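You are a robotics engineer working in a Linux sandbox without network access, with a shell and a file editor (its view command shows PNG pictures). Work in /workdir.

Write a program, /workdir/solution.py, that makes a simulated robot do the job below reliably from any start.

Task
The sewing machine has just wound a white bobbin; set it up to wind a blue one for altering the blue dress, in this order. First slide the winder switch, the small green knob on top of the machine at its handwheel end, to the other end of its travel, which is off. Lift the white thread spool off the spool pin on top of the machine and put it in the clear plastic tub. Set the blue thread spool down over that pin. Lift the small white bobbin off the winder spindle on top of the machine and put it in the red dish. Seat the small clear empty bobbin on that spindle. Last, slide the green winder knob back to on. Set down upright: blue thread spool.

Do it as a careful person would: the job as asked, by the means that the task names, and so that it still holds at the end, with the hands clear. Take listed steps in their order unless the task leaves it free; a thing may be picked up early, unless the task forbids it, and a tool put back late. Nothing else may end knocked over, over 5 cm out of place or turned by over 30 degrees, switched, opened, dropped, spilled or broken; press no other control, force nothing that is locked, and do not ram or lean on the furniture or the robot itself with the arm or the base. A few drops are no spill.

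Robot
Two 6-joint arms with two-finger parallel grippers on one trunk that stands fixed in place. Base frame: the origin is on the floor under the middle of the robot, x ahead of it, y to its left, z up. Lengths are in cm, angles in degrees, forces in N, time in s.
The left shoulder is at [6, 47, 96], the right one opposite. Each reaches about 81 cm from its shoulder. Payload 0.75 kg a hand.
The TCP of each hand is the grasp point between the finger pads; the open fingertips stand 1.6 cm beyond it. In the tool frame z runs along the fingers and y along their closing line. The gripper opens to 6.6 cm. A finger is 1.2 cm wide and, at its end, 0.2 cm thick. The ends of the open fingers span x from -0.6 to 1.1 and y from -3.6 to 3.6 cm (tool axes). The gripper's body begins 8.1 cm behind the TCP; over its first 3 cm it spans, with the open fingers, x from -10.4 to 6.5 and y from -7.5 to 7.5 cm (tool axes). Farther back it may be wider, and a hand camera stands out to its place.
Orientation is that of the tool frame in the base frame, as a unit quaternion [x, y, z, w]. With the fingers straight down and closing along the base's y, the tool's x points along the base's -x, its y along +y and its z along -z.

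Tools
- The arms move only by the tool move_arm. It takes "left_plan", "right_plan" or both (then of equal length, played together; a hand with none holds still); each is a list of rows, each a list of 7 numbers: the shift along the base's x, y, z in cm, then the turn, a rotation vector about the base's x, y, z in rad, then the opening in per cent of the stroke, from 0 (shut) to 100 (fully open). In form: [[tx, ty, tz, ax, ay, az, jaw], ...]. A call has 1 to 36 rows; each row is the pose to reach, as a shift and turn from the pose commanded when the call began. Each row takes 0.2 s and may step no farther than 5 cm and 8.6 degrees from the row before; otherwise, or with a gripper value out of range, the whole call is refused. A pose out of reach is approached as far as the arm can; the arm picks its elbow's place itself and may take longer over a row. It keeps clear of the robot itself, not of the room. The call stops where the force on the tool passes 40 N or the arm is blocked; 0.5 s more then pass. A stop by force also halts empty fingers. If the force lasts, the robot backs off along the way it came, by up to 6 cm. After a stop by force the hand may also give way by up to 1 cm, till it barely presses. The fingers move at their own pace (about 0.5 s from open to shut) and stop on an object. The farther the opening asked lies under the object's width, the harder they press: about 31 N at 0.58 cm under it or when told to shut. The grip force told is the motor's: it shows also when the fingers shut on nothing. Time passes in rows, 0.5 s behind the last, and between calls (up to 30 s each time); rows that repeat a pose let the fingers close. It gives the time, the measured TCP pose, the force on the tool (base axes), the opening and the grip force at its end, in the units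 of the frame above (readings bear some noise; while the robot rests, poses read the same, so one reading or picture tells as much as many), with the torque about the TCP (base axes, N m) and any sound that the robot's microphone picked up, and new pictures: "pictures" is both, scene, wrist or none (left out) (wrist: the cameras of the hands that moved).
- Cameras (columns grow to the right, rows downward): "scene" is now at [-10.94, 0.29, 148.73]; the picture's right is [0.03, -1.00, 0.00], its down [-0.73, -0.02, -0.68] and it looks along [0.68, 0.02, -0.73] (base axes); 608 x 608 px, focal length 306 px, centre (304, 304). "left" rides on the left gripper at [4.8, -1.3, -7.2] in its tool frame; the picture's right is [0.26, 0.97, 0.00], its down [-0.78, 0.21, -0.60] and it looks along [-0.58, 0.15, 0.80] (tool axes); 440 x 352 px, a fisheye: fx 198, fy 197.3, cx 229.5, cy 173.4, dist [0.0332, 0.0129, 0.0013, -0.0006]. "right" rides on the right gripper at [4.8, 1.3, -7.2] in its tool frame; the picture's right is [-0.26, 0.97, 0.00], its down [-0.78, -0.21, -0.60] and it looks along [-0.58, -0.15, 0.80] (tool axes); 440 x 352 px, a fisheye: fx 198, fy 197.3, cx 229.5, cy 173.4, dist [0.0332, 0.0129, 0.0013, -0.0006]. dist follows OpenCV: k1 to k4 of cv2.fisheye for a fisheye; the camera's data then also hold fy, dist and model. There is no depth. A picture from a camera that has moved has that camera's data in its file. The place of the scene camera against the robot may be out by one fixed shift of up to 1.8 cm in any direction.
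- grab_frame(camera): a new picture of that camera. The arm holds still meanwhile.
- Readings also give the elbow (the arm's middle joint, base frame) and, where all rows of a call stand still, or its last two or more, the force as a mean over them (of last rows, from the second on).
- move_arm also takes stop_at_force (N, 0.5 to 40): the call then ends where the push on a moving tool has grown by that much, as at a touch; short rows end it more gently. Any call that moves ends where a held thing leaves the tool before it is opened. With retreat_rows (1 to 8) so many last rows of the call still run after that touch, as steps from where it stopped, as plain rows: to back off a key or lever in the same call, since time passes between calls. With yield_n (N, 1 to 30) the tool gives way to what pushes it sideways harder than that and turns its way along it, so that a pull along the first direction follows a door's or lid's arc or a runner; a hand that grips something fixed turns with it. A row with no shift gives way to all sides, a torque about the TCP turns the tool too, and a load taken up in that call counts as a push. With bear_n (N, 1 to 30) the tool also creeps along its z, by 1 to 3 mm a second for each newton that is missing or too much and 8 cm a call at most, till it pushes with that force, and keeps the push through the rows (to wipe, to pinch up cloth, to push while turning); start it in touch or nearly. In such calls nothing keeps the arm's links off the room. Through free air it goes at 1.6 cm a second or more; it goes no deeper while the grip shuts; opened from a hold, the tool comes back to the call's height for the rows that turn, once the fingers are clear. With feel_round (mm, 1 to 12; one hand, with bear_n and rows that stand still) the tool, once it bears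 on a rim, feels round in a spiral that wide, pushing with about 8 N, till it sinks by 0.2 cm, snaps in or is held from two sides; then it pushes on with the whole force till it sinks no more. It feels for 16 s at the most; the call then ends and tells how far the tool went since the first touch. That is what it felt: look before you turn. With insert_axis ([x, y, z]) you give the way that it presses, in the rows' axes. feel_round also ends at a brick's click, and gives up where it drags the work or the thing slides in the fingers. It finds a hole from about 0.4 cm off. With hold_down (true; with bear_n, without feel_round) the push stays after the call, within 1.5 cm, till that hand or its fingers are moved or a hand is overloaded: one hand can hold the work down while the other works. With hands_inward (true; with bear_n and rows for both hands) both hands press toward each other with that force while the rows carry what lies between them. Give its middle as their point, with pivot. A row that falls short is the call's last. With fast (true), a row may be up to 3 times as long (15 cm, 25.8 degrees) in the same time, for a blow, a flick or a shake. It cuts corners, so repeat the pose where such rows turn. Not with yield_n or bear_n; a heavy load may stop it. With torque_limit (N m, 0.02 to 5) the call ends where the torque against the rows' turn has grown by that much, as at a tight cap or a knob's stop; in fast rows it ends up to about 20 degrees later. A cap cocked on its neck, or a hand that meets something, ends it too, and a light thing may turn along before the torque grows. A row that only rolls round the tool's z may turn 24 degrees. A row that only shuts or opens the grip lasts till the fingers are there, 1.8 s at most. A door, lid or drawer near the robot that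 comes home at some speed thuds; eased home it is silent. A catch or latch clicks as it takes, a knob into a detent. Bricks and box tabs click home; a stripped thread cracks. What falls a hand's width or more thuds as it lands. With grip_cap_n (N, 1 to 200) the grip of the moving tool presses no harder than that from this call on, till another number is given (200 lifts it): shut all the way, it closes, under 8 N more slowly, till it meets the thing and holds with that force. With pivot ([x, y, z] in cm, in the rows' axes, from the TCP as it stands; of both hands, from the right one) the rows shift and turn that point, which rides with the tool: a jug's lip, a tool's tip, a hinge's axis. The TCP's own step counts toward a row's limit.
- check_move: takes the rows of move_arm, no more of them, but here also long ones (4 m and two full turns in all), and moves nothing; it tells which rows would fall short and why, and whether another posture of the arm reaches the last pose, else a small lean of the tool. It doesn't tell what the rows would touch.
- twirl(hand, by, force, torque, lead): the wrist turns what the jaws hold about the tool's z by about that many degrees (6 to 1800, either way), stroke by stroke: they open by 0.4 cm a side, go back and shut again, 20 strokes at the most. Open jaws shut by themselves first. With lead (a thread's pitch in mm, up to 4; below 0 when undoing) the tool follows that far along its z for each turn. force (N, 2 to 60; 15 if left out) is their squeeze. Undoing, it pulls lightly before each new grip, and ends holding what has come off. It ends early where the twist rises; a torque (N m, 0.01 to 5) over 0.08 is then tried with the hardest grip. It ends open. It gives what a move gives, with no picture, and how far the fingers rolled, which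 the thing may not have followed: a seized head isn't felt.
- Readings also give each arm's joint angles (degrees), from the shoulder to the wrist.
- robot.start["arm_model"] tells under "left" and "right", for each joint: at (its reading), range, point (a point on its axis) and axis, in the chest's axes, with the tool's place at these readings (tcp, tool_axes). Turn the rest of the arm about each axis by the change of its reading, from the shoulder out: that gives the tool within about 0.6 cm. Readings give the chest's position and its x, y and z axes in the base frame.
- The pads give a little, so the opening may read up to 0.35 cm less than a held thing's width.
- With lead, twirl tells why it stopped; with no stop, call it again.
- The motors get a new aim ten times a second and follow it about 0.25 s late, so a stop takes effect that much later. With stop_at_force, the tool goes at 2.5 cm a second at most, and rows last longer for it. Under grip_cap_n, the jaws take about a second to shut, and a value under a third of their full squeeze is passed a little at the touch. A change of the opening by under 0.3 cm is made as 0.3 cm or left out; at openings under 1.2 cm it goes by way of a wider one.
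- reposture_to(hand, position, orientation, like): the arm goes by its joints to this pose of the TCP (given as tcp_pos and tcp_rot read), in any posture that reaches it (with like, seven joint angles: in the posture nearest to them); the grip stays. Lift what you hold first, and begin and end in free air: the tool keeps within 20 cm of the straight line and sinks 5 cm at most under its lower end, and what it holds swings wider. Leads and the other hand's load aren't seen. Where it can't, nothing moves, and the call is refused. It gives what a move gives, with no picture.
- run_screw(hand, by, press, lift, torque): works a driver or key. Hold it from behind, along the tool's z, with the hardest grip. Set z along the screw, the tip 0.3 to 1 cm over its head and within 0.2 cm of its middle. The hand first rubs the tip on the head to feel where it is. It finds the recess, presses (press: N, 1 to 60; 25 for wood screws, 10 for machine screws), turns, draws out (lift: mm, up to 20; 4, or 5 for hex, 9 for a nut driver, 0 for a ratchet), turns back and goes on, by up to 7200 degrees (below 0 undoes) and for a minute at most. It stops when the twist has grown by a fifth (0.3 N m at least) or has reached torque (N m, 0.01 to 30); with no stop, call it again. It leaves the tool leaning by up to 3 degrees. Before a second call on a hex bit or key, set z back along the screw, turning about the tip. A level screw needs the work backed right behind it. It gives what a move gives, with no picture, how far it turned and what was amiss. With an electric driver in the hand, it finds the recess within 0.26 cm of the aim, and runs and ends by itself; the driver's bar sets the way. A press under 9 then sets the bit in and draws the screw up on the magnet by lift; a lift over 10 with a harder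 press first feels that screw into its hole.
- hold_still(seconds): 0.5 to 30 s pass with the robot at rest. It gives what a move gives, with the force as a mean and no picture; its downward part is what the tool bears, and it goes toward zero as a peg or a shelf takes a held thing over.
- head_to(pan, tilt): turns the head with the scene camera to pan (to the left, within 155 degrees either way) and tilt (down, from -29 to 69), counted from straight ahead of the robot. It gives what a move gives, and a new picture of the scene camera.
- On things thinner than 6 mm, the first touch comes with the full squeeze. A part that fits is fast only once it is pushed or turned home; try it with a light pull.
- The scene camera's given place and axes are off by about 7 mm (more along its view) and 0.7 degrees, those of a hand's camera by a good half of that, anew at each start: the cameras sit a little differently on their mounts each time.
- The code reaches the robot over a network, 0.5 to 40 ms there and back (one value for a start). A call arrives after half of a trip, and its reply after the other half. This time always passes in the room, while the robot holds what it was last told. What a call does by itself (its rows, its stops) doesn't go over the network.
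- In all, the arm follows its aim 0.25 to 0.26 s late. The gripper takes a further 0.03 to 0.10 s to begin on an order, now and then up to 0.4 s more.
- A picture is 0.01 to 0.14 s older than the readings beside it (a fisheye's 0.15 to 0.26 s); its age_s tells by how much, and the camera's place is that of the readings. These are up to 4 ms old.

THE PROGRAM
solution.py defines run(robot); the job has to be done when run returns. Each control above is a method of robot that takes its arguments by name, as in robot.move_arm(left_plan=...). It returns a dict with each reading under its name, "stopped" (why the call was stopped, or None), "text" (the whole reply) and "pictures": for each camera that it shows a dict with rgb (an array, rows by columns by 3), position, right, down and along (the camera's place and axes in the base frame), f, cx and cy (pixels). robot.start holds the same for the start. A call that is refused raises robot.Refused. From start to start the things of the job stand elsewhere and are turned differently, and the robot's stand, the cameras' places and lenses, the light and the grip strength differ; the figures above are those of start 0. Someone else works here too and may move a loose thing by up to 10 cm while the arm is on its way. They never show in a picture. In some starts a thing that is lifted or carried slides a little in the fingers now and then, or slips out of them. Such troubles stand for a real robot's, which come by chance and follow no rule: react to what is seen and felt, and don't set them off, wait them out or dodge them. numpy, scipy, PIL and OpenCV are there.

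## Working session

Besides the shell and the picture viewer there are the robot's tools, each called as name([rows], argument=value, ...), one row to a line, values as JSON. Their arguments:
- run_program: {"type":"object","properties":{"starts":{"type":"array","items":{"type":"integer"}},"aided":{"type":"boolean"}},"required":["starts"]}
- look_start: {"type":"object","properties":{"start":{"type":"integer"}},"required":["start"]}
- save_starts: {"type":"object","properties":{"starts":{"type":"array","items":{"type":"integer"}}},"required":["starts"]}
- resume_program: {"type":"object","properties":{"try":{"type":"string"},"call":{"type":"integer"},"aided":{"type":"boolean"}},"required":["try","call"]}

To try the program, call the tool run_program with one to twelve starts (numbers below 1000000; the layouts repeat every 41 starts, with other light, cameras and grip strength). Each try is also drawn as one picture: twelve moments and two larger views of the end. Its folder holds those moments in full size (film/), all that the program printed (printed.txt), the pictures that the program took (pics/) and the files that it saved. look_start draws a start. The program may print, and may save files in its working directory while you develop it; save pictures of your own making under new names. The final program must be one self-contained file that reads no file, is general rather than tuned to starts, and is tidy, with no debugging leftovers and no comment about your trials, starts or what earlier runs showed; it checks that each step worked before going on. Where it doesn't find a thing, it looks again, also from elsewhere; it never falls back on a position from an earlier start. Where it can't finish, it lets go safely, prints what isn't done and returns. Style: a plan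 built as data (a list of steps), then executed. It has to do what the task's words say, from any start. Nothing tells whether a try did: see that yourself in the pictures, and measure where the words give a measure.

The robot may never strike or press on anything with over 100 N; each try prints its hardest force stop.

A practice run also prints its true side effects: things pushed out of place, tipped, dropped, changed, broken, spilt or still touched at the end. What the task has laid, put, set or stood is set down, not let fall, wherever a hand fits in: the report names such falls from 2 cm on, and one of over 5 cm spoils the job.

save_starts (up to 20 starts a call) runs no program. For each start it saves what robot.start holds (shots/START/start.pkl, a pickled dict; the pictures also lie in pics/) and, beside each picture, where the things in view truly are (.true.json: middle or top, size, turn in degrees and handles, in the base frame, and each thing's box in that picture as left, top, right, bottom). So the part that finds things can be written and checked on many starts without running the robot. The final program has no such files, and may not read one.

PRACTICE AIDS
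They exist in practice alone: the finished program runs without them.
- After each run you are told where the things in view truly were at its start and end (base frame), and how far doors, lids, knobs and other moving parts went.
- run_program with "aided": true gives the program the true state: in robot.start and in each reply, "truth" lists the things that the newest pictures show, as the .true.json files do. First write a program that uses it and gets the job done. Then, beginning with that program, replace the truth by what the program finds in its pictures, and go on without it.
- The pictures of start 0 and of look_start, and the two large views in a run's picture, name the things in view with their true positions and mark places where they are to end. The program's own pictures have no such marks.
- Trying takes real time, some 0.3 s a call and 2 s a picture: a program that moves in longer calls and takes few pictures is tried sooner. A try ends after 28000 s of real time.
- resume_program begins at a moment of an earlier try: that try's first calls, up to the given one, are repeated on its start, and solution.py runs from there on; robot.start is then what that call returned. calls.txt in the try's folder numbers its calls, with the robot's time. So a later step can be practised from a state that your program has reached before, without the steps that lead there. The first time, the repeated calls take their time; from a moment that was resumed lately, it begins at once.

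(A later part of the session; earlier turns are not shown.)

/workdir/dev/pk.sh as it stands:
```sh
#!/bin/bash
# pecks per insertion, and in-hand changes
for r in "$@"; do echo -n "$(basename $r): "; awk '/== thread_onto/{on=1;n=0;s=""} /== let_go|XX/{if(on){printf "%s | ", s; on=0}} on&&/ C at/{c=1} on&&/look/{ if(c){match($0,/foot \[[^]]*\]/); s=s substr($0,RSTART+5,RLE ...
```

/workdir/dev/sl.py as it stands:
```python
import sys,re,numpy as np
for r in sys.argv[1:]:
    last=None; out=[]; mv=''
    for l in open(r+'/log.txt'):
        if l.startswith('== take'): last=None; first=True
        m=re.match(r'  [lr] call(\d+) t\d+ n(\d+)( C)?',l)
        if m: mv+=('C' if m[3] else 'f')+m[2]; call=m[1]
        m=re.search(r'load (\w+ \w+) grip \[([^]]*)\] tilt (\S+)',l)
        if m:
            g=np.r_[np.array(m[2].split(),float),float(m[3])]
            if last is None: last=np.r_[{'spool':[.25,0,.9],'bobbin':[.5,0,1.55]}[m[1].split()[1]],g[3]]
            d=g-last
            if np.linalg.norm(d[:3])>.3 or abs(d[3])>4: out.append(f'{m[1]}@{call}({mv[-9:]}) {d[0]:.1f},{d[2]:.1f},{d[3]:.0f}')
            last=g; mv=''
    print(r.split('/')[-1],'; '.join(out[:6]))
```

run_program(starts=[17,18,19,20,21,22,23,24,26,27,28,29])

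```text
start 17: the program ran to its end; ended at 299 s after 146 calls; force stops 0; side effects: none; picture: runs/011_start17/film.png
truly, at the start (base frame, cm): winder switch middle [41.0, -17.2, 104.9], slid to 1.4 (shut 0.0, open 1.4); thread spool middle [43.0, -6.0, 106.4], turned -90.0 degrees; notions tub middle [33.7, 39.2, 78.5], turned 41.0 degrees; thread spool middle [38.8, -41.0, 78.1], turned -142.0 degrees; spool pin top [43.0, -6.0, 104.3], turned -90.0 degrees; wound bobbin middle [41.0, -14.5, 105.0], turned -90.0 degrees; pin dish middle [28.6, -33.1, 77.5], turned 67.0 degrees; empty bobbin middle [40.3, -33.5, 76.6], turned 15.0 degrees; bobbin winder top [41.0, -14.5, 104.4], turned -90.0 degrees; handwheel middle [41.5, -22.1, 98.8], turned to -0.0 degrees (shut 0.0, open 360.0); stitch pattern dial middle [33.8, -14.3, 98.1], turned to 0.0 degrees (shut 0.0, open 90.0); power switch middle [38.0, -21.1, 86.4], slid to -0.0 (shut 0.0, open 1.4); stitch length dial middle [33.8, -14.3, 90.5], turned to 0.0 degrees (shut 0.0, open 180.0); start button middle [36.3, 9.8, 93.1], slid to -0.0 (shut 0.0, open 0.2)
truly, at the end (base frame, cm): winder switch middle [41.0, -17.2, 104.9], slid to 1.4 (shut 0.0, open 1.4); thread spool middle [34.0, 39.1, 78.5], turned -89.0 degrees; notions tub middle [33.7, 39.2, 78.5], turned 41.0 degrees; thread spool middle [43.0, -5.9, 106.4], turned -140.0 degrees; spool pin top [43.0, -6.0, 104.3], turned -90.0 degrees; wound bobbin middle [28.8, -33.3, 79.0], turned -51.0 degrees; pin dish middle [28.6, -33.1, 77.5], turned 67.0 degrees; empty bobbin middle [41.0, -14.5, 105.0], turned 96.0 degrees; bobbin winder top [41.0, -14.5, 104.4], turned -90.0 degrees; handwheel middle [41.5, -22.1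, 98.8], turned to 0.0 degrees (shut 0.0, open 360.0); winder spindle middle [41.0, -14.5, 104.8], turned to 0.1 degrees (shut 0.0, open 360.0); stitch pattern dial middle [33.8, -14.3, 98.1], turned to 0.0 degrees (shut 0.0, open 90.0); power switch middle [38.0, -21.1, 86.4], slid to -0.0 (shut 0.0, open 1.4); stitch length dial middle [33.8, -14.3, 90.5], turned to 0.0 degrees (shut 0.0, open 180.0); start button middle [36.3, 9.8, 93.1], slid to -0.0 (shut 0.0, open 0.2)
truly, parts that move: winder switch slides from 0 (shut) to 14 (open) mm: 14 at the start, -0 to 14 on the way, 14 at the end; handwheel turns from 0 (shut) to 360 (open) degrees: -0 at the start, -0 to -0 on the way, 0 at the end; stitch pattern dial turns from 0 (shut) to 90 (open) degrees: 0 at the start, 0 to 0 on the way, 0 at the end; power switch slides from 0 (shut) to 14 (open) mm: -0 at the start, -0 to -0 on the way, -0 at the end; stitch length dial turns from 0 (shut) to 180 (open) degrees: 0 at the start, 0 to 0 on the way, 0 at the end; start button slides from 0 (shut) to 2 (open) mm: -0 at the start, -0 to -0 on the way, -0 at the end; reverse lever slides from 0 (shut) to 12 (open) mm: -0 at the start, -0 to -0 on the way, -0 at the end; presser foot lever turns from 0 (shut) to 20 (open) degrees: 19.9 at the start, 19.7 to 19.9 on the way, 19.7 at the end
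done: the machine is set up to wind the blue bobbin
calls 146 cpu 59 troubles []

start 18: the program ran to its end; ended at 355 s after 167 calls; force stops 0; side effects: none; picture: runs/011_start18/film.png
truly, at the start (base frame, cm): winder switch middle [51.0, -17.2, 104.9], slid to 1.4 (shut 0.0, open 1.4); thread spool middle [53.0, -6.0, 106.4], turned -90.0 degrees; notions tub middle [43.6, 43.5, 78.5], turned -168.0 degrees; thread spool middle [52.8, -27.3, 78.1], turned 132.0 degrees; spool pin top [53.0, -6.0, 104.3], turned -90.0 degrees; wound bobbin middle [51.0, -14.5, 105.0], turned -90.0 degrees; pin dish middle [40.4, -40.1, 77.5], turned -33.0 degrees; empty bobbin middle [54.5, -40.9, 76.6], turned 80.0 degrees; bobbin winder top [51.0, -14.5, 104.4], turned -90.0 degrees; handwheel middle [51.5, -22.1, 98.8], turned to -0.0 degrees (shut 0.0, open 360.0); stitch pattern dial middle [43.8, -14.3, 98.1], turned to 0.0 degrees (shut 0.0, open 90.0); power switch middle [48.0, -21.1, 86.4], slid to -0.0 (shut 0.0, open 1.4); stitch length dial middle [43.8, -14.3, 90.5], turned to 0.0 degrees (shut 0.0, open 180.0)
truly, at the end (base frame, cm): winder switch middle [51.0, -17.2, 104.9], slid to 1.4 (shut 0.0, open 1.4); thread spool middle [43.8, 43.6, 78.5], turned -117.0 degrees; notions tub middle [43.6, 43.5, 78.5], turned -167.0 degrees; thread spool middle [53.1, -6.0, 106.4], turned 122.0 degrees; spool pin top [53.0, -6.0, 104.3], turned -90.0 degrees; wound bobbin middle [40.5, -40.2, 79.0], turned -80.0 degrees; pin dish middle [40.4, -40.1, 77.5], turned -33.0 degrees; empty bobbin middle [51.0, -14.5, 105.0], turned 161.0 degrees; bobbin winder top [51.0, -14.5, 104.4], turned -90.0 degrees; handwheel middle [51.5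, -22.1, 98.8], turned to 0.0 degrees (shut 0.0, open 360.0); stitch pattern dial middle [43.8, -14.3, 98.1], turned to 0.0 degrees (shut 0.0, open 90.0); winder spindle middle [51.0, -14.5, 104.8], turned to 1.7 degrees (shut 0.0, open 360.0); power switch middle [48.0, -21.1, 86.4], slid to -0.0 (shut 0.0, open 1.4); stitch length dial middle [43.8, -14.3, 90.5], turned to 0.0 degrees (shut 0.0, open 180.0)
truly, parts that move: winder switch slides from 0 (shut) to 14 (open) mm: 14 at the start, -0 to 14 on the way, 14 at the end; handwheel turns from 0 (shut) to 360 (open) degrees: -0 at the start, -0 to -0 on the way, 0 at the end; stitch pattern dial turns from 0 (shut) to 90 (open) degrees: 0 at the start, 0 to 0 on the way, 0 at the end; power switch slides from 0 (shut) to 14 (open) mm: -0 at the start, -0 to -0 on the way, -0 at the end; stitch length dial turns from 0 (shut) to 180 (open) degrees: 0 at the start, 0 to 0 on the way, 0 at the end; reverse lever slides from 0 (shut) to 12 (open) mm: -0 at the start, -0 to -0 on the way, -0 at the end; presser foot lever turns from 0 (shut) to 20 (open) degrees: 19.9 at the start, 19.7 to 19.9 on the way, 19.7 at the end; winder spindle turns from 0 (shut) to 360 (open) degrees: -0 at the start, -0 to 2.5 on the way, 1.7 at the end
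done: the machine is set up to wind the blue bobbin
calls 167 cpu 75 troubles []

start 19: the program ran to its end; ended at 333 s after 153 calls; force stops 0; side effects: none; picture: runs/011_start19/film.png
truly, at the start (base frame, cm): winder switch middle [46.0, -17.2, 104.9], slid to 1.4 (shut 0.0, open 1.4); thread spool middle [48.0, -6.0, 106.4], turned -90.0 degrees; notions tub middle [35.3, 50.1, 78.5], turned 59.0 degrees; thread spool middle [44.1, -43.6, 78.1], turned 60.0 degrees; spool pin top [48.0, -6.0, 104.3], turned -90.0 degrees; wound bobbin middle [46.0, -14.5, 105.0], turned -90.0 degrees; pin dish middle [38.8, -32.2, 77.5], turned 177.0 degrees; empty bobbin middle [46.4, -25.5, 76.6], turned -104.0 degrees; bobbin winder top [46.0, -14.5, 104.4], turned -90.0 degrees; handwheel middle [46.5, -22.1, 98.8], turned to -0.0 degrees (shut 0.0, open 360.0); stitch pattern dial middle [38.8, -14.3, 98.1], turned to 0.0 degrees (shut 0.0, open 90.0); power switch middle [43.0, -21.1, 86.4], slid to -0.0 (shut 0.0, open 1.4); stitch length dial middle [38.8, -14.3, 90.5], turned to 0.0 degrees (shut 0.0, open 180.0); start button middle [41.3, 9.8, 93.1], slid to -0.0 (shut 0.0, open 0.2)
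truly, at the end (base frame, cm): winder switch middle [46.0, -17.2, 104.9], slid to 1.4 (shut 0.0, open 1.4); thread spool middle [35.5, 50.1, 78.5], turned -90.0 degrees; notions tub middle [35.5, 50.1, 78.5], turned 59.0 degrees; thread spool middle [48.1, -6.1, 106.4], turned 142.0 degrees; spool pin top [48.0, -6.0, 104.3], turned -90.0 degrees; wound bobbin middle [39.1, -32.1, 79.0], turned -171.0 degrees; pin dish middle [38.8, -32.2, 77.5], turned 177.0 degrees; empty bobbin middle [46.0, -14.5, 105.0], turned -122.0 degrees; bobbin winder top [46.0, -14.5, 104.4], turned -90.0 degrees; handwheel middle [46.5, -22.1, 98.8], turned to -0.0 degrees (shut 0.0, open 360.0); winder spindle middle [46.0, -14.5, 104.8], turned to 2.4 degrees (shut 0.0, open 360.0); stitch pattern dial middle [38.8, -14.2, 98.1], turned to 0.0 degrees (shut 0.0, open 90.0); power switch middle [43.0, -21.1, 86.4], slid to -0.0 (shut 0.0, open 1.4); stitch length dial middle [38.8, -14.2, 90.5], turned to 0.0 degrees (shut 0.0, open 180.0); start button middle [41.3, 9.8, 93.1], slid to -0.0 (shut 0.0, open 0.2)
truly, parts that move: winder switch slides from 0 (shut) to 14 (open) mm: 14 at the start, -0 to 14 on the way, 14 at the end; handwheel turns from 0 (shut) to 360 (open) degrees: -0 at the start, -0 to -0 on the way, -0 at the end; stitch pattern dial turns from 0 (shut) to 90 (open) degrees: 0 at the start, 0 to 0 on the way, 0 at the end; power switch slides from 0 (shut) to 14 (open) mm: -0 at the start, -0 to -0 on the way, -0 at the end; stitch length dial turns from 0 (shut) to 180 (open) degrees: 0 at the start, 0 to 0 on the way, 0 at the end; start button slides from 0 (shut) to 2 (open) mm: -0 at the start, -0 to -0 on the way, -0 at the end; reverse lever slides from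 0 (shut) to 12 (open) mm: -0 at the start, -0 to -0 on the way, -0 at the end; presser foot lever turns from 0 (shut) to 20 (open) degrees: 19.9 at the start, 19.6 to 19.9 on the way, 19.6 at the end
done: the machine is set up to wind the blue bobbin
calls 153 cpu 76 troubles []

start 20: the program ran to its end; ended at 345 s after 158 calls; force stops 0; side effects: none; picture: runs/011_start20/film.png
truly, at the start (base frame, cm): thread spool middle [53.0, -6.0, 106.4], turned -90.0 degrees; notions tub middle [48.4, 42.0, 78.5], turned -117.0 degrees; thread spool middle [54.2, -40.8, 78.1], turned 101.0 degrees; spool pin top [53.0, -6.0, 104.3], turned -90.0 degrees; wound bobbin middle [51.0, -14.5, 105.0], turned -90.0 degrees; pin dish middle [42.9, -33.0, 77.5], turned -95.0 degrees; bobbin winder top [51.0, -14.5, 104.4], turned -90.0 degrees; handwheel middle [51.5, -22.1, 98.8], turned to -0.0 degrees (shut 0.0, open 360.0); stitch pattern dial middle [43.8, -14.3, 98.1], turned to 0.0 degrees (shut 0.0, open 90.0); stitch length dial middle [43.8, -14.3, 90.5], turned to 0.0 degrees (shut 0.0, open 180.0)
truly, at the end (base frame, cm): winder switch middle [51.0, -17.2, 104.9], slid to 1.4 (shut 0.0, open 1.4); thread spool middle [48.8, 41.9, 78.5], turned -70.0 degrees; notions tub middle [48.6, 42.0, 78.5], turned -117.0 degrees; thread spool middle [53.1, -6.0, 106.4], turned 103.0 degrees; spool pin top [53.0, -6.0, 104.3], turned -90.0 degrees; wound bobbin middle [43.2, -32.9, 78.9], turned -70.0 degrees; pin dish middle [42.9, -33.0, 77.5], turned -95.0 degrees; empty bobbin middle [51.0, -14.5, 105.0], turned -123.0 degrees; bobbin winder top [51.0, -14.5, 104.4], turned -90.0 degrees; handwheel middle [51.5, -22.1, 98.8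], turned to 0.0 degrees (shut 0.0, open 360.0); stitch pattern dial middle [43.8, -14.2, 98.1], turned to 0.0 degrees (shut 0.0, open 90.0); winder spindle middle [51.0, -14.5, 104.8], turned to 1.3 degrees (shut 0.0, open 360.0); power switch middle [48.0, -21.1, 86.4], slid to -0.0 (shut 0.0, open 1.4); stitch length dial middle [43.8, -14.2, 90.5], turned to 0.0 degrees (shut 0.0, open 180.0)
truly, parts that move: handwheel turns from 0 (shut) to 360 (open) degrees: -0 at the start, -0 to -0 on the way, 0 at the end; stitch pattern dial turns from 0 (shut) to 90 (open) degrees: 0 at the start, 0 to 0 on the way, 0 at the end; stitch length dial turns from 0 (shut) to 180 (open) degrees: 0 at the start, 0 to 0 on the way, 0 at the end; reverse lever slides from 0 (shut) to 12 (open) mm: -0 at the start, -0 to -0 on the way, -0 at the end; presser foot lever turns from 0 (shut) to 20 (open) degrees: 19.9 at the start, 19.7 to 19.9 on the way, 19.7 at the end; start button slides from 0 (shut) to 2 (open) mm: -0 at the start, -0 to -0 on the way, -0 at the end; presser foot slides from 0 (shut) to 10 (open) mm: 8.9 at the start, 8.9 to 8.9 on the way, 8.9 at the end; winder switch slides from 0 (shut) to 14 (open) mm: 14 at the start, -0 to 14 on the way, 14 at the end
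done: the machine is set up to wind the blue bobbin
calls 158 cpu 85 troubles []

start 21: the program ran to its end; ended at 352 s after 170 calls; force stops 0; side effects: none; picture: runs/011_start21/film.png
truly, at the start (base frame, cm): winder switch middle [51.0, -17.2, 104.9], slid to 1.4 (shut 0.0, open 1.4); thread spool middle [53.0, -6.0, 106.4], turned -90.0 degrees; notions tub middle [50.4, 48.8, 78.5], turned -168.0 degrees; thread spool middle [51.2, -33.1, 78.1], turned 70.0 degrees; spool pin top [53.0, -6.0, 104.3], turned -90.0 degrees; wound bobbin middle [51.0, -14.5, 105.0], turned -90.0 degrees; pin dish middle [41.3, -28.3, 77.5], turned 1.0 degrees; empty bobbin middle [57.3, -33.1, 76.6], turned -30.0 degrees; bobbin winder top [51.0, -14.5, 104.4], turned -90.0 degrees; handwheel middle [51.5, -22.1, 98.8], turned to -0.0 degrees (shut 0.0, open 360.0); stitch pattern dial middle [43.8, -14.3, 98.1], turned to 0.0 degrees (shut 0.0, open 90.0); stitch length dial middle [43.8, -14.3, 90.5], turned to 0.0 degrees (shut 0.0, open 180.0)
truly, at the end (base frame, cm): winder switch middle [51.0, -17.2, 104.9], slid to 1.4 (shut 0.0, open 1.4); thread spool middle [50.7, 48.7, 78.5], turned -110.0 degrees; notions tub middle [50.6, 48.8, 78.5], turned -168.0 degrees; thread spool middle [53.0, -6.1, 106.4], turned 40.0 degrees; spool pin top [53.0, -6.0, 104.3], turned -90.0 degrees; wound bobbin middle [41.4, -28.2, 78.9], turned -70.0 degrees; pin dish middle [41.3, -28.3, 77.5], turned 1.0 degrees; empty bobbin middle [51.0, -14.5, 105.0], turned -30.0 degrees; bobbin winder top [51.0, -14.5, 104.4], turned -90.0 degrees; handwheel middle [51.5, -22.1, 98.8], turned to 0.0 degrees (shut 0.0, open 360.0); stitch pattern dial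 middle [43.8, -14.3, 98.1], turned to 0.0 degrees (shut 0.0, open 90.0); power switch middle [48.0, -21.1, 86.4], slid to -0.0 (shut 0.0, open 1.4); stitch length dial middle [43.8, -14.3, 90.5], turned to 0.0 degrees (shut 0.0, open 180.0)
truly, parts that move: winder switch slides from 0 (shut) to 14 (open) mm: 14 at the start, 0.2 to 14 on the way, 14 at the end; handwheel turns from 0 (shut) to 360 (open) degrees: -0 at the start, -0 to -0 on the way, 0 at the end; stitch pattern dial turns from 0 (shut) to 90 (open) degrees: 0 at the start, 0 to 0 on the way, 0 at the end; stitch length dial turns from 0 (shut) to 180 (open) degrees: 0 at the start, 0 to 0 on the way, 0 at the end; reverse lever slides from 0 (shut) to 12 (open) mm: -0 at the start, -0 to -0 on the way, -0 at the end; presser foot lever turns from 0 (shut) to 20 (open) degrees: 19.9 at the start, 19.7 to 19.9 on the way, 19.7 at the end; start button slides from 0 (shut) to 2 (open) mm: -0 at the start, -0 to -0 on the way, -0 at the end; power switch slides from 0 (shut) to 14 (open) mm: -0 at the start, -0 to -0 on the way, -0 at the end
done: the machine is set up to wind the blue bobbin
calls 170 cpu 78 troubles []

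start 22: the program ran to its end; ended at 325 s after 159 calls; force stops 0; side effects: none; picture: runs/011_start22/film.png
truly, at the start (base frame, cm): winder switch middle [46.0, -22.2, 104.9], slid to 1.4 (shut 0.0, open 1.4); thread spool middle [48.0, -11.0, 106.4], turned -90.0 degrees; notions tub middle [37.6, 36.6, 78.5], turned 27.0 degrees; thread spool middle [43.5, -46.3, 78.1], turned 15.0 degrees; spool pin top [48.0, -11.0, 104.3], turned -90.0 degrees; wound bobbin middle [46.0, -19.5, 105.0], turned -90.0 degrees; pin dish middle [31.9, -48.7, 77.5], turned 73.0 degrees; empty bobbin middle [44.9, -39.1, 76.6], turned -157.0 degrees; bobbin winder top [46.0, -19.5, 104.4], turned -90.0 degrees; handwheel middle [46.5, -27.1, 98.8], turned to -0.0 degrees (shut 0.0, open 360.0); stitch pattern dial middle [38.8, -19.3, 98.1], turned to 0.0 degrees (shut 0.0, open 90.0); power switch middle [43.0, -26.1, 86.4], slid to -0.0 (shut 0.0, open 1.4); stitch length dial middle [38.8, -19.3, 90.5], turned to 0.0 degrees (shut 0.0, open 180.0); reverse lever middle [39.9, -11.1, 96.9], slid to -0.0 (shut 0.0, open 1.2)
truly, at the end (base frame, cm): winder switch middle [46.0, -22.2, 104.9], slid to 1.4 (shut 0.0, open 1.4); thread spool middle [37.9, 36.4, 78.5], turned -112.0 degrees; notions tub middle [37.8, 36.5, 78.5], turned 27.0 degrees; thread spool middle [48.0, -10.9, 106.4], turned 14.0 degrees; spool pin top [48.0, -11.0, 104.3], turned -90.0 degrees; wound bobbin middle [31.9, -48.6, 79.0], turned -90.0 degrees; pin dish middle [31.9, -48.7, 77.5], turned 73.0 degrees; empty bobbin middle [46.0, -19.5, 105.0], turned -166.0 degrees; bobbin winder top [46.0, -19.5, 104.4], turned -90.0 degrees; handwheel middle [46.5, -27.1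, 98.8], turned to -0.0 degrees (shut 0.0, open 360.0); stitch pattern dial middle [38.8, -19.2, 98.1], turned to 0.0 degrees (shut 0.0, open 90.0); power switch middle [43.0, -26.1, 86.4], slid to -0.0 (shut 0.0, open 1.4); stitch length dial middle [38.8, -19.2, 90.5], turned to 0.0 degrees (shut 0.0, open 180.0); reverse lever middle [39.9, -11.1, 96.9], slid to -0.0 (shut 0.0, open 1.2)
truly, parts that move: winder switch slides from 0 (shut) to 14 (open) mm: 14 at the start, -0 to 14 on the way, 14 at the end; handwheel turns from 0 (shut) to 360 (open) degrees: -0 at the start, -0 to -0 on the way, -0 at the end; stitch pattern dial turns from 0 (shut) to 90 (open) degrees: 0 at the start, 0 to 0 on the way, 0 at the end; power switch slides from 0 (shut) to 14 (open) mm: -0 at the start, -0 to -0 on the way, -0 at the end; stitch length dial turns from 0 (shut) to 180 (open) degrees: 0 at the start, 0 to 0 on the way, 0 at the end; reverse lever slides from 0 (shut) to 12 (open) mm: -0 at the start, -0 to -0 on the way, -0 at the end; presser foot lever turns from 0 (shut) to 20 (open) degrees: 19.9 at the start, 19.6 to 19.9 on the way, 19.6 at the end; winder spindle turns from 0 (shut) to 360 (open) degrees: -0 at the start, -0 to 4.6 on the way, 4.3 at the end
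done: the machine is set up to wind the blue bobbin
calls 159 cpu 67 troubles []

start 23: the program ran to its end; ended at 327 s after 153 calls; force stops 0; side effects: none; picture: runs/011_start23/film.png
truly, at the start (base frame, cm): thread spool middle [53.0, -6.0, 106.4], turned -90.0 degrees; notions tub middle [45.4, 37.9, 78.5], turned 19.0 degrees; thread spool middle [56.5, -43.2, 78.1], turned 174.0 degrees; spool pin top [53.0, -6.0, 104.3], turned -90.0 degrees; wound bobbin middle [51.0, -14.5, 105.0], turned -90.0 degrees; pin dish middle [40.2, -39.0, 77.5], turned -144.0 degrees; empty bobbin middle [54.2, -39.0, 76.6], turned -144.0 degrees; bobbin winder top [51.0, -14.5, 104.4], turned -90.0 degrees; handwheel middle [51.5, -22.1, 98.8], turned to -0.0 degrees (shut 0.0, open 360.0); stitch pattern dial middle [43.8, -14.3, 98.1], turned to 0.0 degrees (shut 0.0, open 90.0); power switch middle [48.0, -21.1, 86.4], slid to -0.0 (shut 0.0, open 1.4); stitch length dial middle [43.8, -14.3, 90.5], turned to 0.0 degrees (shut 0.0, open 180.0)
truly, at the end (base frame, cm): thread spool middle [45.7, 37.8, 78.5], turned -101.0 degrees; notions tub middle [45.5, 37.8, 78.5], turned 19.0 degrees; thread spool middle [53.0, -6.0, 106.4], turned 164.0 degrees; spool pin top [53.0, -6.0, 104.3], turned -90.0 degrees; wound bobbin middle [40.3, -38.7, 78.9], turned 174.0 degrees; pin dish middle [40.2, -39.0, 77.5], turned -144.0 degrees; empty bobbin middle [51.0, -14.5, 105.0], turned -63.0 degrees; bobbin winder top [51.0, -14.5, 104.4], turned -90.0 degrees; handwheel middle [51.5, -22.1, 98.8], turned to 0.0 degrees (shut 0.0, open 360.0); stitch pattern dial middle [43.8, -14.3, 98.1], turned to 0.0 degrees (shut 0.0, open 90.0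); power switch middle [48.0, -21.1, 86.4], slid to 0.0 (shut 0.0, open 1.4); stitch length dial middle [43.8, -14.3, 90.5], turned to 0.0 degrees (shut 0.0, open 180.0)
truly, parts that move: handwheel turns from 0 (shut) to 360 (open) degrees: -0 at the start, -0 to -0 on the way, 0 at the end; stitch pattern dial turns from 0 (shut) to 90 (open) degrees: 0 at the start, 0 to 0 on the way, 0 at the end; power switch slides from 0 (shut) to 14 (open) mm: -0 at the start, -0 to -0 on the way, 0 at the end; stitch length dial turns from 0 (shut) to 180 (open) degrees: 0 at the start, 0 to 0 on the way, 0 at the end; reverse lever slides from 0 (shut) to 12 (open) mm: -0 at the start, -0 to -0 on the way, -0 at the end; presser foot lever turns from 0 (shut) to 20 (open) degrees: 19.9 at the start, 19.7 to 19.9 on the way, 19.7 at the end; start button slides from 0 (shut) to 2 (open) mm: -0 at the start, -0 to -0 on the way, -0 at the end; winder switch slides from 0 (shut) to 14 (open) mm: 14 at the start, -0 to 14 on the way, 14 at the end
done: the machine is set up to wind the blue bobbin
calls 153 cpu 68 troubles []

start 24: the program ran to its end; ended at 336 s after 155 calls; force stops 0; side effects: none; picture: runs/011_start24/film.png
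truly, at the start (base frame, cm): winder switch middle [51.0, -17.2, 104.9], slid to 1.4 (shut 0.0, open 1.4); thread spool middle [53.0, -6.0, 106.4], turned -90.0 degrees; notions tub middle [39.7, 44.7, 78.5], turned 56.0 degrees; thread spool middle [54.5, -36.1, 78.1], turned 28.0 degrees; spool pin top [53.0, -6.0, 104.3], turned -90.0 degrees; wound bobbin middle [51.0, -14.5, 105.0], turned -90.0 degrees; pin dish middle [50.3, -27.1, 77.5], turned 5.0 degrees; empty bobbin middle [56.9, -42.4, 76.6], turned 141.0 degrees; bobbin winder top [51.0, -14.5, 104.4], turned -90.0 degrees; handwheel middle [51.5, -22.1, 98.8], turned to -0.0 degrees (shut 0.0, open 360.0); stitch pattern dial middle [43.8, -14.3, 98.1], turned to 0.0 degrees (shut 0.0, open 90.0); power switch middle [48.0, -21.1, 86.4], slid to -0.0 (shut 0.0, open 1.4); stitch length dial middle [43.8, -14.3, 90.5], turned to 0.0 degrees (shut 0.0, open 180.0)
truly, at the end (base frame, cm): winder switch middle [51.0, -17.2, 104.9], slid to 1.4 (shut 0.0, open 1.4); thread spool middle [39.9, 44.8, 78.5], turned -79.0 degrees; notions tub middle [39.9, 44.7, 78.5], turned 56.0 degrees; thread spool middle [53.0, -5.9, 106.4], turned 1.0 degrees; spool pin top [53.0, -6.0, 104.3], turned -90.0 degrees; wound bobbin middle [50.5, -27.3, 79.0], turned -94.0 degrees; pin dish middle [50.3, -27.1, 77.5], turned 5.0 degrees; empty bobbin middle [51.0, -14.5, 105.0], turned -140.0 degrees; bobbin winder top [51.0, -14.5, 104.4], turned -90.0 degrees; handwheel middle [51.5, -22.1, 98.8], turned to -0.0 degrees (shut 0.0, open 360.0); stitch pattern dial middle [43.8, -14.3, 98.1], turned to 0.0 degrees (shut 0.0, open 90.0); winder spindle middle [51.0, -14.5, 104.8], turned to -3.2 degrees (shut 0.0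, open 360.0); power switch middle [48.0, -21.1, 86.4], slid to -0.0 (shut 0.0, open 1.4); stitch length dial middle [43.8, -14.3, 90.5], turned to 0.0 degrees (shut 0.0, open 180.0)
truly, parts that move: winder switch slides from 0 (shut) to 14 (open) mm: 14 at the start, -0 to 14 on the way, 14 at the end; handwheel turns from 0 (shut) to 360 (open) degrees: -0 at the start, -0 to -0 on the way, -0 at the end; stitch pattern dial turns from 0 (shut) to 90 (open) degrees: 0 at the start, 0 to 0 on the way, 0 at the end; power switch slides from 0 (shut) to 14 (open) mm: -0 at the start, -0 to -0 on the way, -0 at the end; stitch length dial turns from 0 (shut) to 180 (open) degrees: 0 at the start, 0 to 0 on the way, 0 at the end; reverse lever slides from 0 (shut) to 12 (open) mm: -0 at the start, -0 to -0 on the way, -0 at the end; presser foot lever turns from 0 (shut) to 20 (open) degrees: 19.9 at the start, 19.6 to 19.9 on the way, 19.6 at the end; winder spindle turns from 0 (shut) to 360 (open) degrees: -0 at the start, -3.2 to -0 on the way, -3.2 at the end
done: the machine is set up to wind the blue bobbin
calls 155 cpu 78 troubles []

start 26: the program ran to its end; ended at 353 s after 169 calls; force stops 0; side effects: none; picture: runs/011_start26/film.png
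truly, at the start (base frame, cm): winder switch middle [51.0, -22.2, 104.9], slid to 1.4 (shut 0.0, open 1.4); thread spool middle [53.0, -11.0, 106.4], turned -90.0 degrees; notions tub middle [42.0, 47.3, 78.5], turned -149.0 degrees; thread spool middle [41.2, -42.1, 78.1], turned 37.0 degrees; spool pin top [53.0, -11.0, 104.3], turned -90.0 degrees; wound bobbin middle [51.0, -19.5, 105.0], turned -90.0 degrees; pin dish middle [39.9, -32.3, 77.5], turned -161.0 degrees; empty bobbin middle [53.1, -32.7, 76.6], turned -78.0 degrees; bobbin winder top [51.0, -19.5, 104.4], turned -90.0 degrees; handwheel middle [51.5, -27.1, 98.8], turned to -0.0 degrees (shut 0.0, open 360.0); stitch pattern dial middle [43.8, -19.3, 98.1], turned to 0.0 degrees (shut 0.0, open 90.0); stitch length dial middle [43.8, -19.3, 90.5], turned to 0.0 degrees (shut 0.0, open 180.0); power switch middle [48.0, -26.1, 86.4], slid to -0.0 (shut 0.0, open 1.4); reverse lever middle [44.9, -11.1, 96.9], slid to -0.0 (shut 0.0, open 1.2)
truly, at the end (base frame, cm): winder switch middle [51.0, -22.2, 104.9], slid to 1.4 (shut 0.0, open 1.4); thread spool middle [42.1, 47.4, 78.5], turned -90.0 degrees; notions tub middle [42.1, 47.3, 78.5], turned -149.0 degrees; thread spool middle [53.1, -11.0, 106.4], turned 107.0 degrees; spool pin top [53.0, -11.0, 104.3], turned -90.0 degrees; wound bobbin middle [40.2, -32.3, 78.9], turned -92.0 degrees; pin dish middle [39.9, -32.3, 77.5], turned -161.0 degrees; empty bobbin middle [51.0, -19.5, 105.0], turned -99.0 degrees; bobbin winder top [51.0, -19.5, 104.4], turned -90.0 degrees; handwheel middle [51.5, -27.1, 98.8], turned to 0.0 degrees (shut 0.0, open 360.0); stitch pattern dial middle [43.8, -19.3, 98.1], turned to 0.0 degrees (shut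 0.0, open 90.0); stitch length dial middle [43.8, -19.3, 90.5], turned to 0.0 degrees (shut 0.0, open 180.0); power switch middle [48.0, -26.1, 86.4], slid to -0.0 (shut 0.0, open 1.4); reverse lever middle [44.9, -11.1, 96.9], slid to -0.0 (shut 0.0, open 1.2)
truly, parts that move: winder switch slides from 0 (shut) to 14 (open) mm: 14 at the start, -0 to 14 on the way, 14 at the end; handwheel turns from 0 (shut) to 360 (open) degrees: -0 at the start, -0 to -0 on the way, 0 at the end; stitch pattern dial turns from 0 (shut) to 90 (open) degrees: 0 at the start, 0 to 0 on the way, 0 at the end; stitch length dial turns from 0 (shut) to 180 (open) degrees: 0 at the start, 0 to 0 on the way, 0 at the end; power switch slides from 0 (shut) to 14 (open) mm: -0 at the start, -0 to -0 on the way, -0 at the end; reverse lever slides from 0 (shut) to 12 (open) mm: -0 at the start, -0 to -0 on the way, -0 at the end; presser foot lever turns from 0 (shut) to 20 (open) degrees: 19.9 at the start, 19.7 to 19.9 on the way, 19.7 at the end; winder spindle turns from 0 (shut) to 360 (open) degrees: -0 at the start, -2.1 to -0 on the way, -1.8 at the end
done: the machine is set up to wind the blue bobbin
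calls 169 cpu 73 troubles []

start 27: the program ran to its end; ended at 354 s after 162 calls; force stops 0; side effects: none; picture: runs/011_start27/film.png
truly, at the start (base frame, cm): winder switch middle [51.0, -17.2, 104.9], slid to 1.4 (shut 0.0, open 1.4); thread spool middle [53.0, -6.0, 106.4], turned -90.0 degrees; notions tub middle [48.1, 39.0, 78.5], turned 169.0 degrees; thread spool middle [49.9, -40.5, 78.1], turned 122.0 degrees; spool pin top [53.0, -6.0, 104.3], turned -90.0 degrees; wound bobbin middle [51.0, -14.5, 105.0], turned -90.0 degrees; pin dish middle [38.1, -34.6, 77.5], turned -68.0 degrees; empty bobbin middle [49.0, -29.6, 76.6], turned 95.0 degrees; bobbin winder top [51.0, -14.5, 104.4], turned -90.0 degrees; handwheel middle [51.5, -22.1, 98.8], turned to -0.0 degrees (shut 0.0, open 360.0); stitch pattern dial middle [43.8, -14.3, 98.1], turned to 0.0 degrees (shut 0.0, open 90.0); stitch length dial middle [43.8, -14.3, 90.5], turned to 0.0 degrees (shut 0.0, open 180.0)
truly, at the end (base frame, cm): winder switch middle [51.0, -17.2, 104.9], slid to 1.4 (shut 0.0, open 1.4); thread spool middle [48.4, 39.0, 78.5], turned -130.0 degrees; notions tub middle [48.1, 39.0, 78.5], turned 169.0 degrees; thread spool middle [53.0, -5.9, 106.4], turned 121.0 degrees; spool pin top [53.0, -6.0, 104.3], turned -90.0 degrees; wound bobbin middle [38.3, -34.6, 79.0], turned -71.0 degrees; pin dish middle [38.1, -34.6, 77.5], turned -67.0 degrees; empty bobbin middle [51.0, -14.5, 105.0], turned 74.0 degrees; bobbin winder top [51.0, -14.5, 104.4], turned -90.0 degrees; handwheel middle [51.5, -22.1, 98.8], turned to -0.0 degrees (shut 0.0, open 360.0); stitch pattern dial middle [43.8, -14.3, 98.1], turned to 0.0 degrees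 (shut 0.0, open 90.0); power switch middle [48.0, -21.1, 86.4], slid to -0.0 (shut 0.0, open 1.4); stitch length dial middle [43.8, -14.3, 90.5], turned to 0.0 degrees (shut 0.0, open 180.0)
truly, parts that move: winder switch slides from 0 (shut) to 14 (open) mm: 14 at the start, -0 to 14 on the way, 14 at the end; handwheel turns from 0 (shut) to 360 (open) degrees: -0 at the start, -0 to -0 on the way, -0 at the end; stitch pattern dial turns from 0 (shut) to 90 (open) degrees: 0 at the start, 0 to 0 on the way, 0 at the end; stitch length dial turns from 0 (shut) to 180 (open) degrees: 0 at the start, 0 to 0 on the way, 0 at the end; reverse lever slides from 0 (shut) to 12 (open) mm: -0 at the start, -0 to -0 on the way, -0 at the end; presser foot lever turns from 0 (shut) to 20 (open) degrees: 19.9 at the start, 19.6 to 19.9 on the way, 19.6 at the end; start button slides from 0 (shut) to 2 (open) mm: -0 at the start, -0 to -0 on the way, -0 at the end; power switch slides from 0 (shut) to 14 (open) mm: -0 at the start, -0 to -0 on the way, -0 at the end
done: the machine is set up to wind the blue bobbin
calls 162 cpu 79 troubles []

start 28: the program ran to its end; ended at 362 s after 172 calls; force stops 0; side effects: none; picture: runs/011_start28/film.png
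truly, at the start (base frame, cm): thread spool middle [58.0, -11.0, 106.4], turned -90.0 degrees; notions tub middle [53.0, 45.4, 78.5], turned -128.0 degrees; thread spool middle [60.2, -41.7, 78.1], turned -37.0 degrees; spool pin top [58.0, -11.0, 104.3], turned -90.0 degrees; wound bobbin middle [56.0, -19.5, 105.0], turned -90.0 degrees; pin dish middle [44.6, -44.2, 77.5], turned 31.0 degrees; empty bobbin middle [59.8, -48.0, 76.6], turned 71.0 degrees; bobbin winder top [56.0, -19.5, 104.4], turned -90.0 degrees; handwheel middle [56.5, -27.1, 98.8], turned to -0.0 degrees (shut 0.0, open 360.0); stitch pattern dial middle [48.8, -19.3, 98.1], turned to 0.0 degrees (shut 0.0, open 90.0); stitch length dial middle [48.8, -19.3, 90.5], turned to 0.0 degrees (shut 0.0, open 180.0)
truly, at the end (base frame, cm): thread spool middle [53.1, 45.4, 78.5], turned -80.0 degrees; notions tub middle [53.2, 45.4, 78.5], turned -128.0 degrees; thread spool middle [58.1, -11.0, 106.4], turned 26.0 degrees; spool pin top [58.0, -11.0, 104.3], turned -90.0 degrees; wound bobbin middle [44.9, -44.2, 79.0], turned -100.0 degrees; pin dish middle [44.6, -44.2, 77.5], turned 31.0 degrees; empty bobbin middle [56.0, -19.5, 105.0], turned 162.0 degrees; bobbin winder top [56.0, -19.5, 104.4], turned -90.0 degrees; handwheel middle [56.5, -27.1, 98.8], turned to 0.0 degrees (shut 0.0, open 360.0); stitch pattern dial middle [48.8, -19.2, 98.1], turned to 0.0 degrees (shut 0.0, open 90.0); stitch length dial middle [48.8, -19.2, 90.5], turned to 0.0 degrees (shut 0.0, open 180.0)
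truly, parts that move: handwheel turns from 0 (shut) to 360 (open) degrees: -0 at the start, -0 to -0 on the way, 0 at the end; stitch pattern dial turns from 0 (shut) to 90 (open) degrees: 0 at the start, 0 to 0 on the way, 0 at the end; stitch length dial turns from 0 (shut) to 180 (open) degrees: 0 at the start, 0 to 0 on the way, 0 at the end; reverse lever slides from 0 (shut) to 12 (open) mm: -0 at the start, -0 to -0 on the way, -0 at the end; presser foot lever turns from 0 (shut) to 20 (open) degrees: 19.9 at the start, 19.7 to 19.9 on the way, 19.7 at the end; needle slides from 0 (shut) to 29 (open) mm: 0.9 at the start, 0.9 to 1.3 on the way, 1.3 at the end; winder switch slides from 0 (shut) to 14 (open) mm: 14 at the start, -0 to 14 on the way, 14 at the end; winder spindle turns from 0 (shut) to 360 (open) degrees: -0 at the start, -2.1 to 0.3 on the way, -0.6 at the end
done: the machine is set up to wind the blue bobbin
calls 172 cpu 77 troubles []

start 29: the program ran to its end; ended at 439 s after 200 calls; force stops 0; side effects: none; picture: runs/011_start29/film.png
truly, at the start (base frame, cm): winder switch middle [51.0, -17.2, 104.9], slid to 1.4 (shut 0.0, open 1.4); thread spool middle [53.0, -6.0, 106.4], turned -90.0 degrees; notions tub middle [46.6, 54.0, 78.5], turned -161.0 degrees; thread spool middle [39.2, -21.2, 78.1], turned 138.0 degrees; spool pin top [53.0, -6.0, 104.3], turned -90.0 degrees; wound bobbin middle [51.0, -14.5, 105.0], turned -90.0 degrees; pin dish middle [38.8, -37.9, 77.5], turned 176.0 degrees; bobbin winder top [51.0, -14.5, 104.4], turned -90.0 degrees; handwheel middle [51.5, -22.1, 98.8], turned to -0.0 degrees (shut 0.0, open 360.0); stitch pattern dial middle [43.8, -14.3, 98.1], turned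 to 0.0 degrees (shut 0.0, open 90.0); power switch middle [48.0, -21.1, 86.4], slid to -0.0 (shut 0.0, open 1.4); stitch length dial middle [43.8, -14.3, 90.5], turned to 0.0 degrees (shut 0.0, open 180.0)
truly, at the end (base frame, cm): winder switch middle [51.0, -17.2, 104.9], slid to 1.4 (shut 0.0, open 1.4); thread spool middle [46.7, 54.1, 78.5], turned -111.0 degrees; notions tub middle [46.7, 54.0, 78.5], turned -161.0 degrees; thread spool middle [53.0, -5.9, 106.4], turned 179.0 degrees; spool pin top [53.0, -6.0, 104.3], turned -90.0 degrees; wound bobbin middle [39.1, -37.6, 79.0], turned 160.0 degrees; pin dish middle [38.8, -37.9, 77.5], turned 176.0 degrees; empty bobbin middle [51.0, -14.5, 105.0], turned 163.0 degrees; bobbin winder top [51.0, -14.5, 104.4], turned -90.0 degrees; handwheel middle [51.5, -22.1, 98.8], turned to -0.0 degrees (shut 0.0, open 360.0); stitch pattern dial middle [43.8, -14.2, 98.1], turned to 0.0 degrees (shut 0.0, open 90.0); winder spindle middle [51.0, -14.5, 104.8], turned to -39.3 degrees (shut 0.0, open 360.0); power switch middle [48.0, -21.1, 86.4], slid to -0.0 (shut 0.0, open 1.4); stitch length dial middle [43.8, -14.2, 90.5], turned to 0.0 degrees (shut 0.0, open 180.0)
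truly, parts that move: winder switch slides from 0 (shut) to 14 (open) mm: 14 at the start, -0 to 14 on the way, 14 at the end; handwheel turns from 0 (shut) to 360 (open) degrees: -0 at the start, -0 to -0 on the way, -0 at the end; stitch pattern dial turns from 0 (shut) to 90 (open) degrees: 0 at the start, 0 to 0 on the way, 0 at the end; power switch slides from 0 (shut) to 14 (open) mm: -0 at the start, -0 to -0 on the way, -0 at the end; stitch length dial turns from 0 (shut) to 180 (open) degrees: 0 at the start, 0 to 0 on the way, 0 at the end; reverse lever slides from 0 (shut) to 12 (open) mm: -0 at the start, -0 to -0 on the way, -0 at the end; presser foot lever turns from 0 (shut) to 20 (open) degrees: 19.9 at the start, 19.4 to 19.9 on the way, 19.4 at the end; start button slides from 0 (shut) to 2 (open) mm: -0 at the start, -0 to -0 on the way, -0 at the end
done: the machine is set up to wind the blue bobbin
calls 200 cpu 94 troubles []
```

```bash
cd /workdir; bash dev/pk.sh runs/010_* runs/011_* | cut -c1-330; python dev/sl.py runs/010_* runs/011_*
```

```text
010_start10: [ 1.96 8.47 32.53] | [ 0.06 0.03 31.38][ 0.02 0.03 29.45] | 

010_start12: [ 2.06 8.59 32.75] | [ 0.42 -0.11 31.33][ 0.02 0.01 29.37] | 

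010_start14: [ 2.09 8.53 32.56] | [ 0.07 -0.05 31.1 ][ 0.12 0.08 29.33] | 

010_start25: [ 2.02 8.59 32.69] | [ 0.15 0.09 31.52][ 0.04 0.07 29.75] | 

010_start4: [ 2.02 8.43 32.87] | [ 0.01 -0.06 31.53][ 0.05 0.04 29.41] | 

010_start7: [ 2.06 8.58 32.75] | [ 0.34 -0.07 31.61][ 0.03 0.03 29.37] | 

011_start17: [ 2.05 8.59 32.61] | [ 0.38 -0.06 31.46][-0.02 -0.01 29.42] | 

011_start18: [ 1.96 8.51 32.65] | [ 0.28 -0.07 31.47][ 0.03 0.04 29.4 ] | 

011_start19: [ 2.09 8.49 33.02] | [-0.04 0.13 31.5 ][ 0.05 0. 29.39] | 

011_start20: [ 1.88 8.43 32.45] | [-0.05 0.27 31.78][ 0.02 0.05 29.32] | 

011_start21: [ 1.93 8.48 32.44] | [ 0.3 0.02 31.14][ 0.01 0.03 30.05][ 0.06 0.08 29.3 ] | 

011_start22: [ 1.97 8.47 32.88] | [ 0.06 -0.05 31.55][ 0.01 -0.01 29.48] | 

011_start23: [ 2.05 8.48 32.83] | [ 0.26 0.09 31.75][ 0.07 0.06 29.6 ] | 

011_start24: [ 2.09 8.5 32.73] | [ 0.33 0.04 31.56][ 0.04 0.02 29.37] | 

011_start26: [ 2.01 8.43 32.62] | [ 0.08 0.06 31.58][ 0.05 0.03 29.42] | 

011_start27: [ 2.08 8.57 32.61] | [ 0.15 0.22 31.42][ 0.07 0.08 29.35] | 

011_start28: [ 2.03 8.51 33.11] | [ 0.19 -0.18 31.7 ][-0.02 -0.01 29.84][-0.01 -0.01 29.32] | 

011_start29: [ 2.02 8.41 32.72] | [ 0.2 -0.1 31.14][ 0.01 0.02 29.51] | 

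010_start10 
010_start12 white spool@34(f9C6) -0.4,-0.2,-3; white bobbin@90(f8C6) -0.0,-0.1,7
010_start14 clear bobbin@138(f31) 0.1,0.4,-2
010_start25 
010_start4 
010_start7 
011_start17 
011_start18 white spool@56(f8f2C6) -0.7,-0.3,5
011_start19 
011_start20 
011_start21 
011_start22 
011_start23 
011_start24 
011_start26 
011_start27 
011_start28 white spool@58(f8C6) -1.6,-0.9,-0
011_start29 clear bobbin@139(2f2f2f2f4) 0.4,-0.5,0; clear bobbin@142(f58) 0.3,-0.2,-1; clear bobbin@166(f32) 0.2,0.3,-1
```

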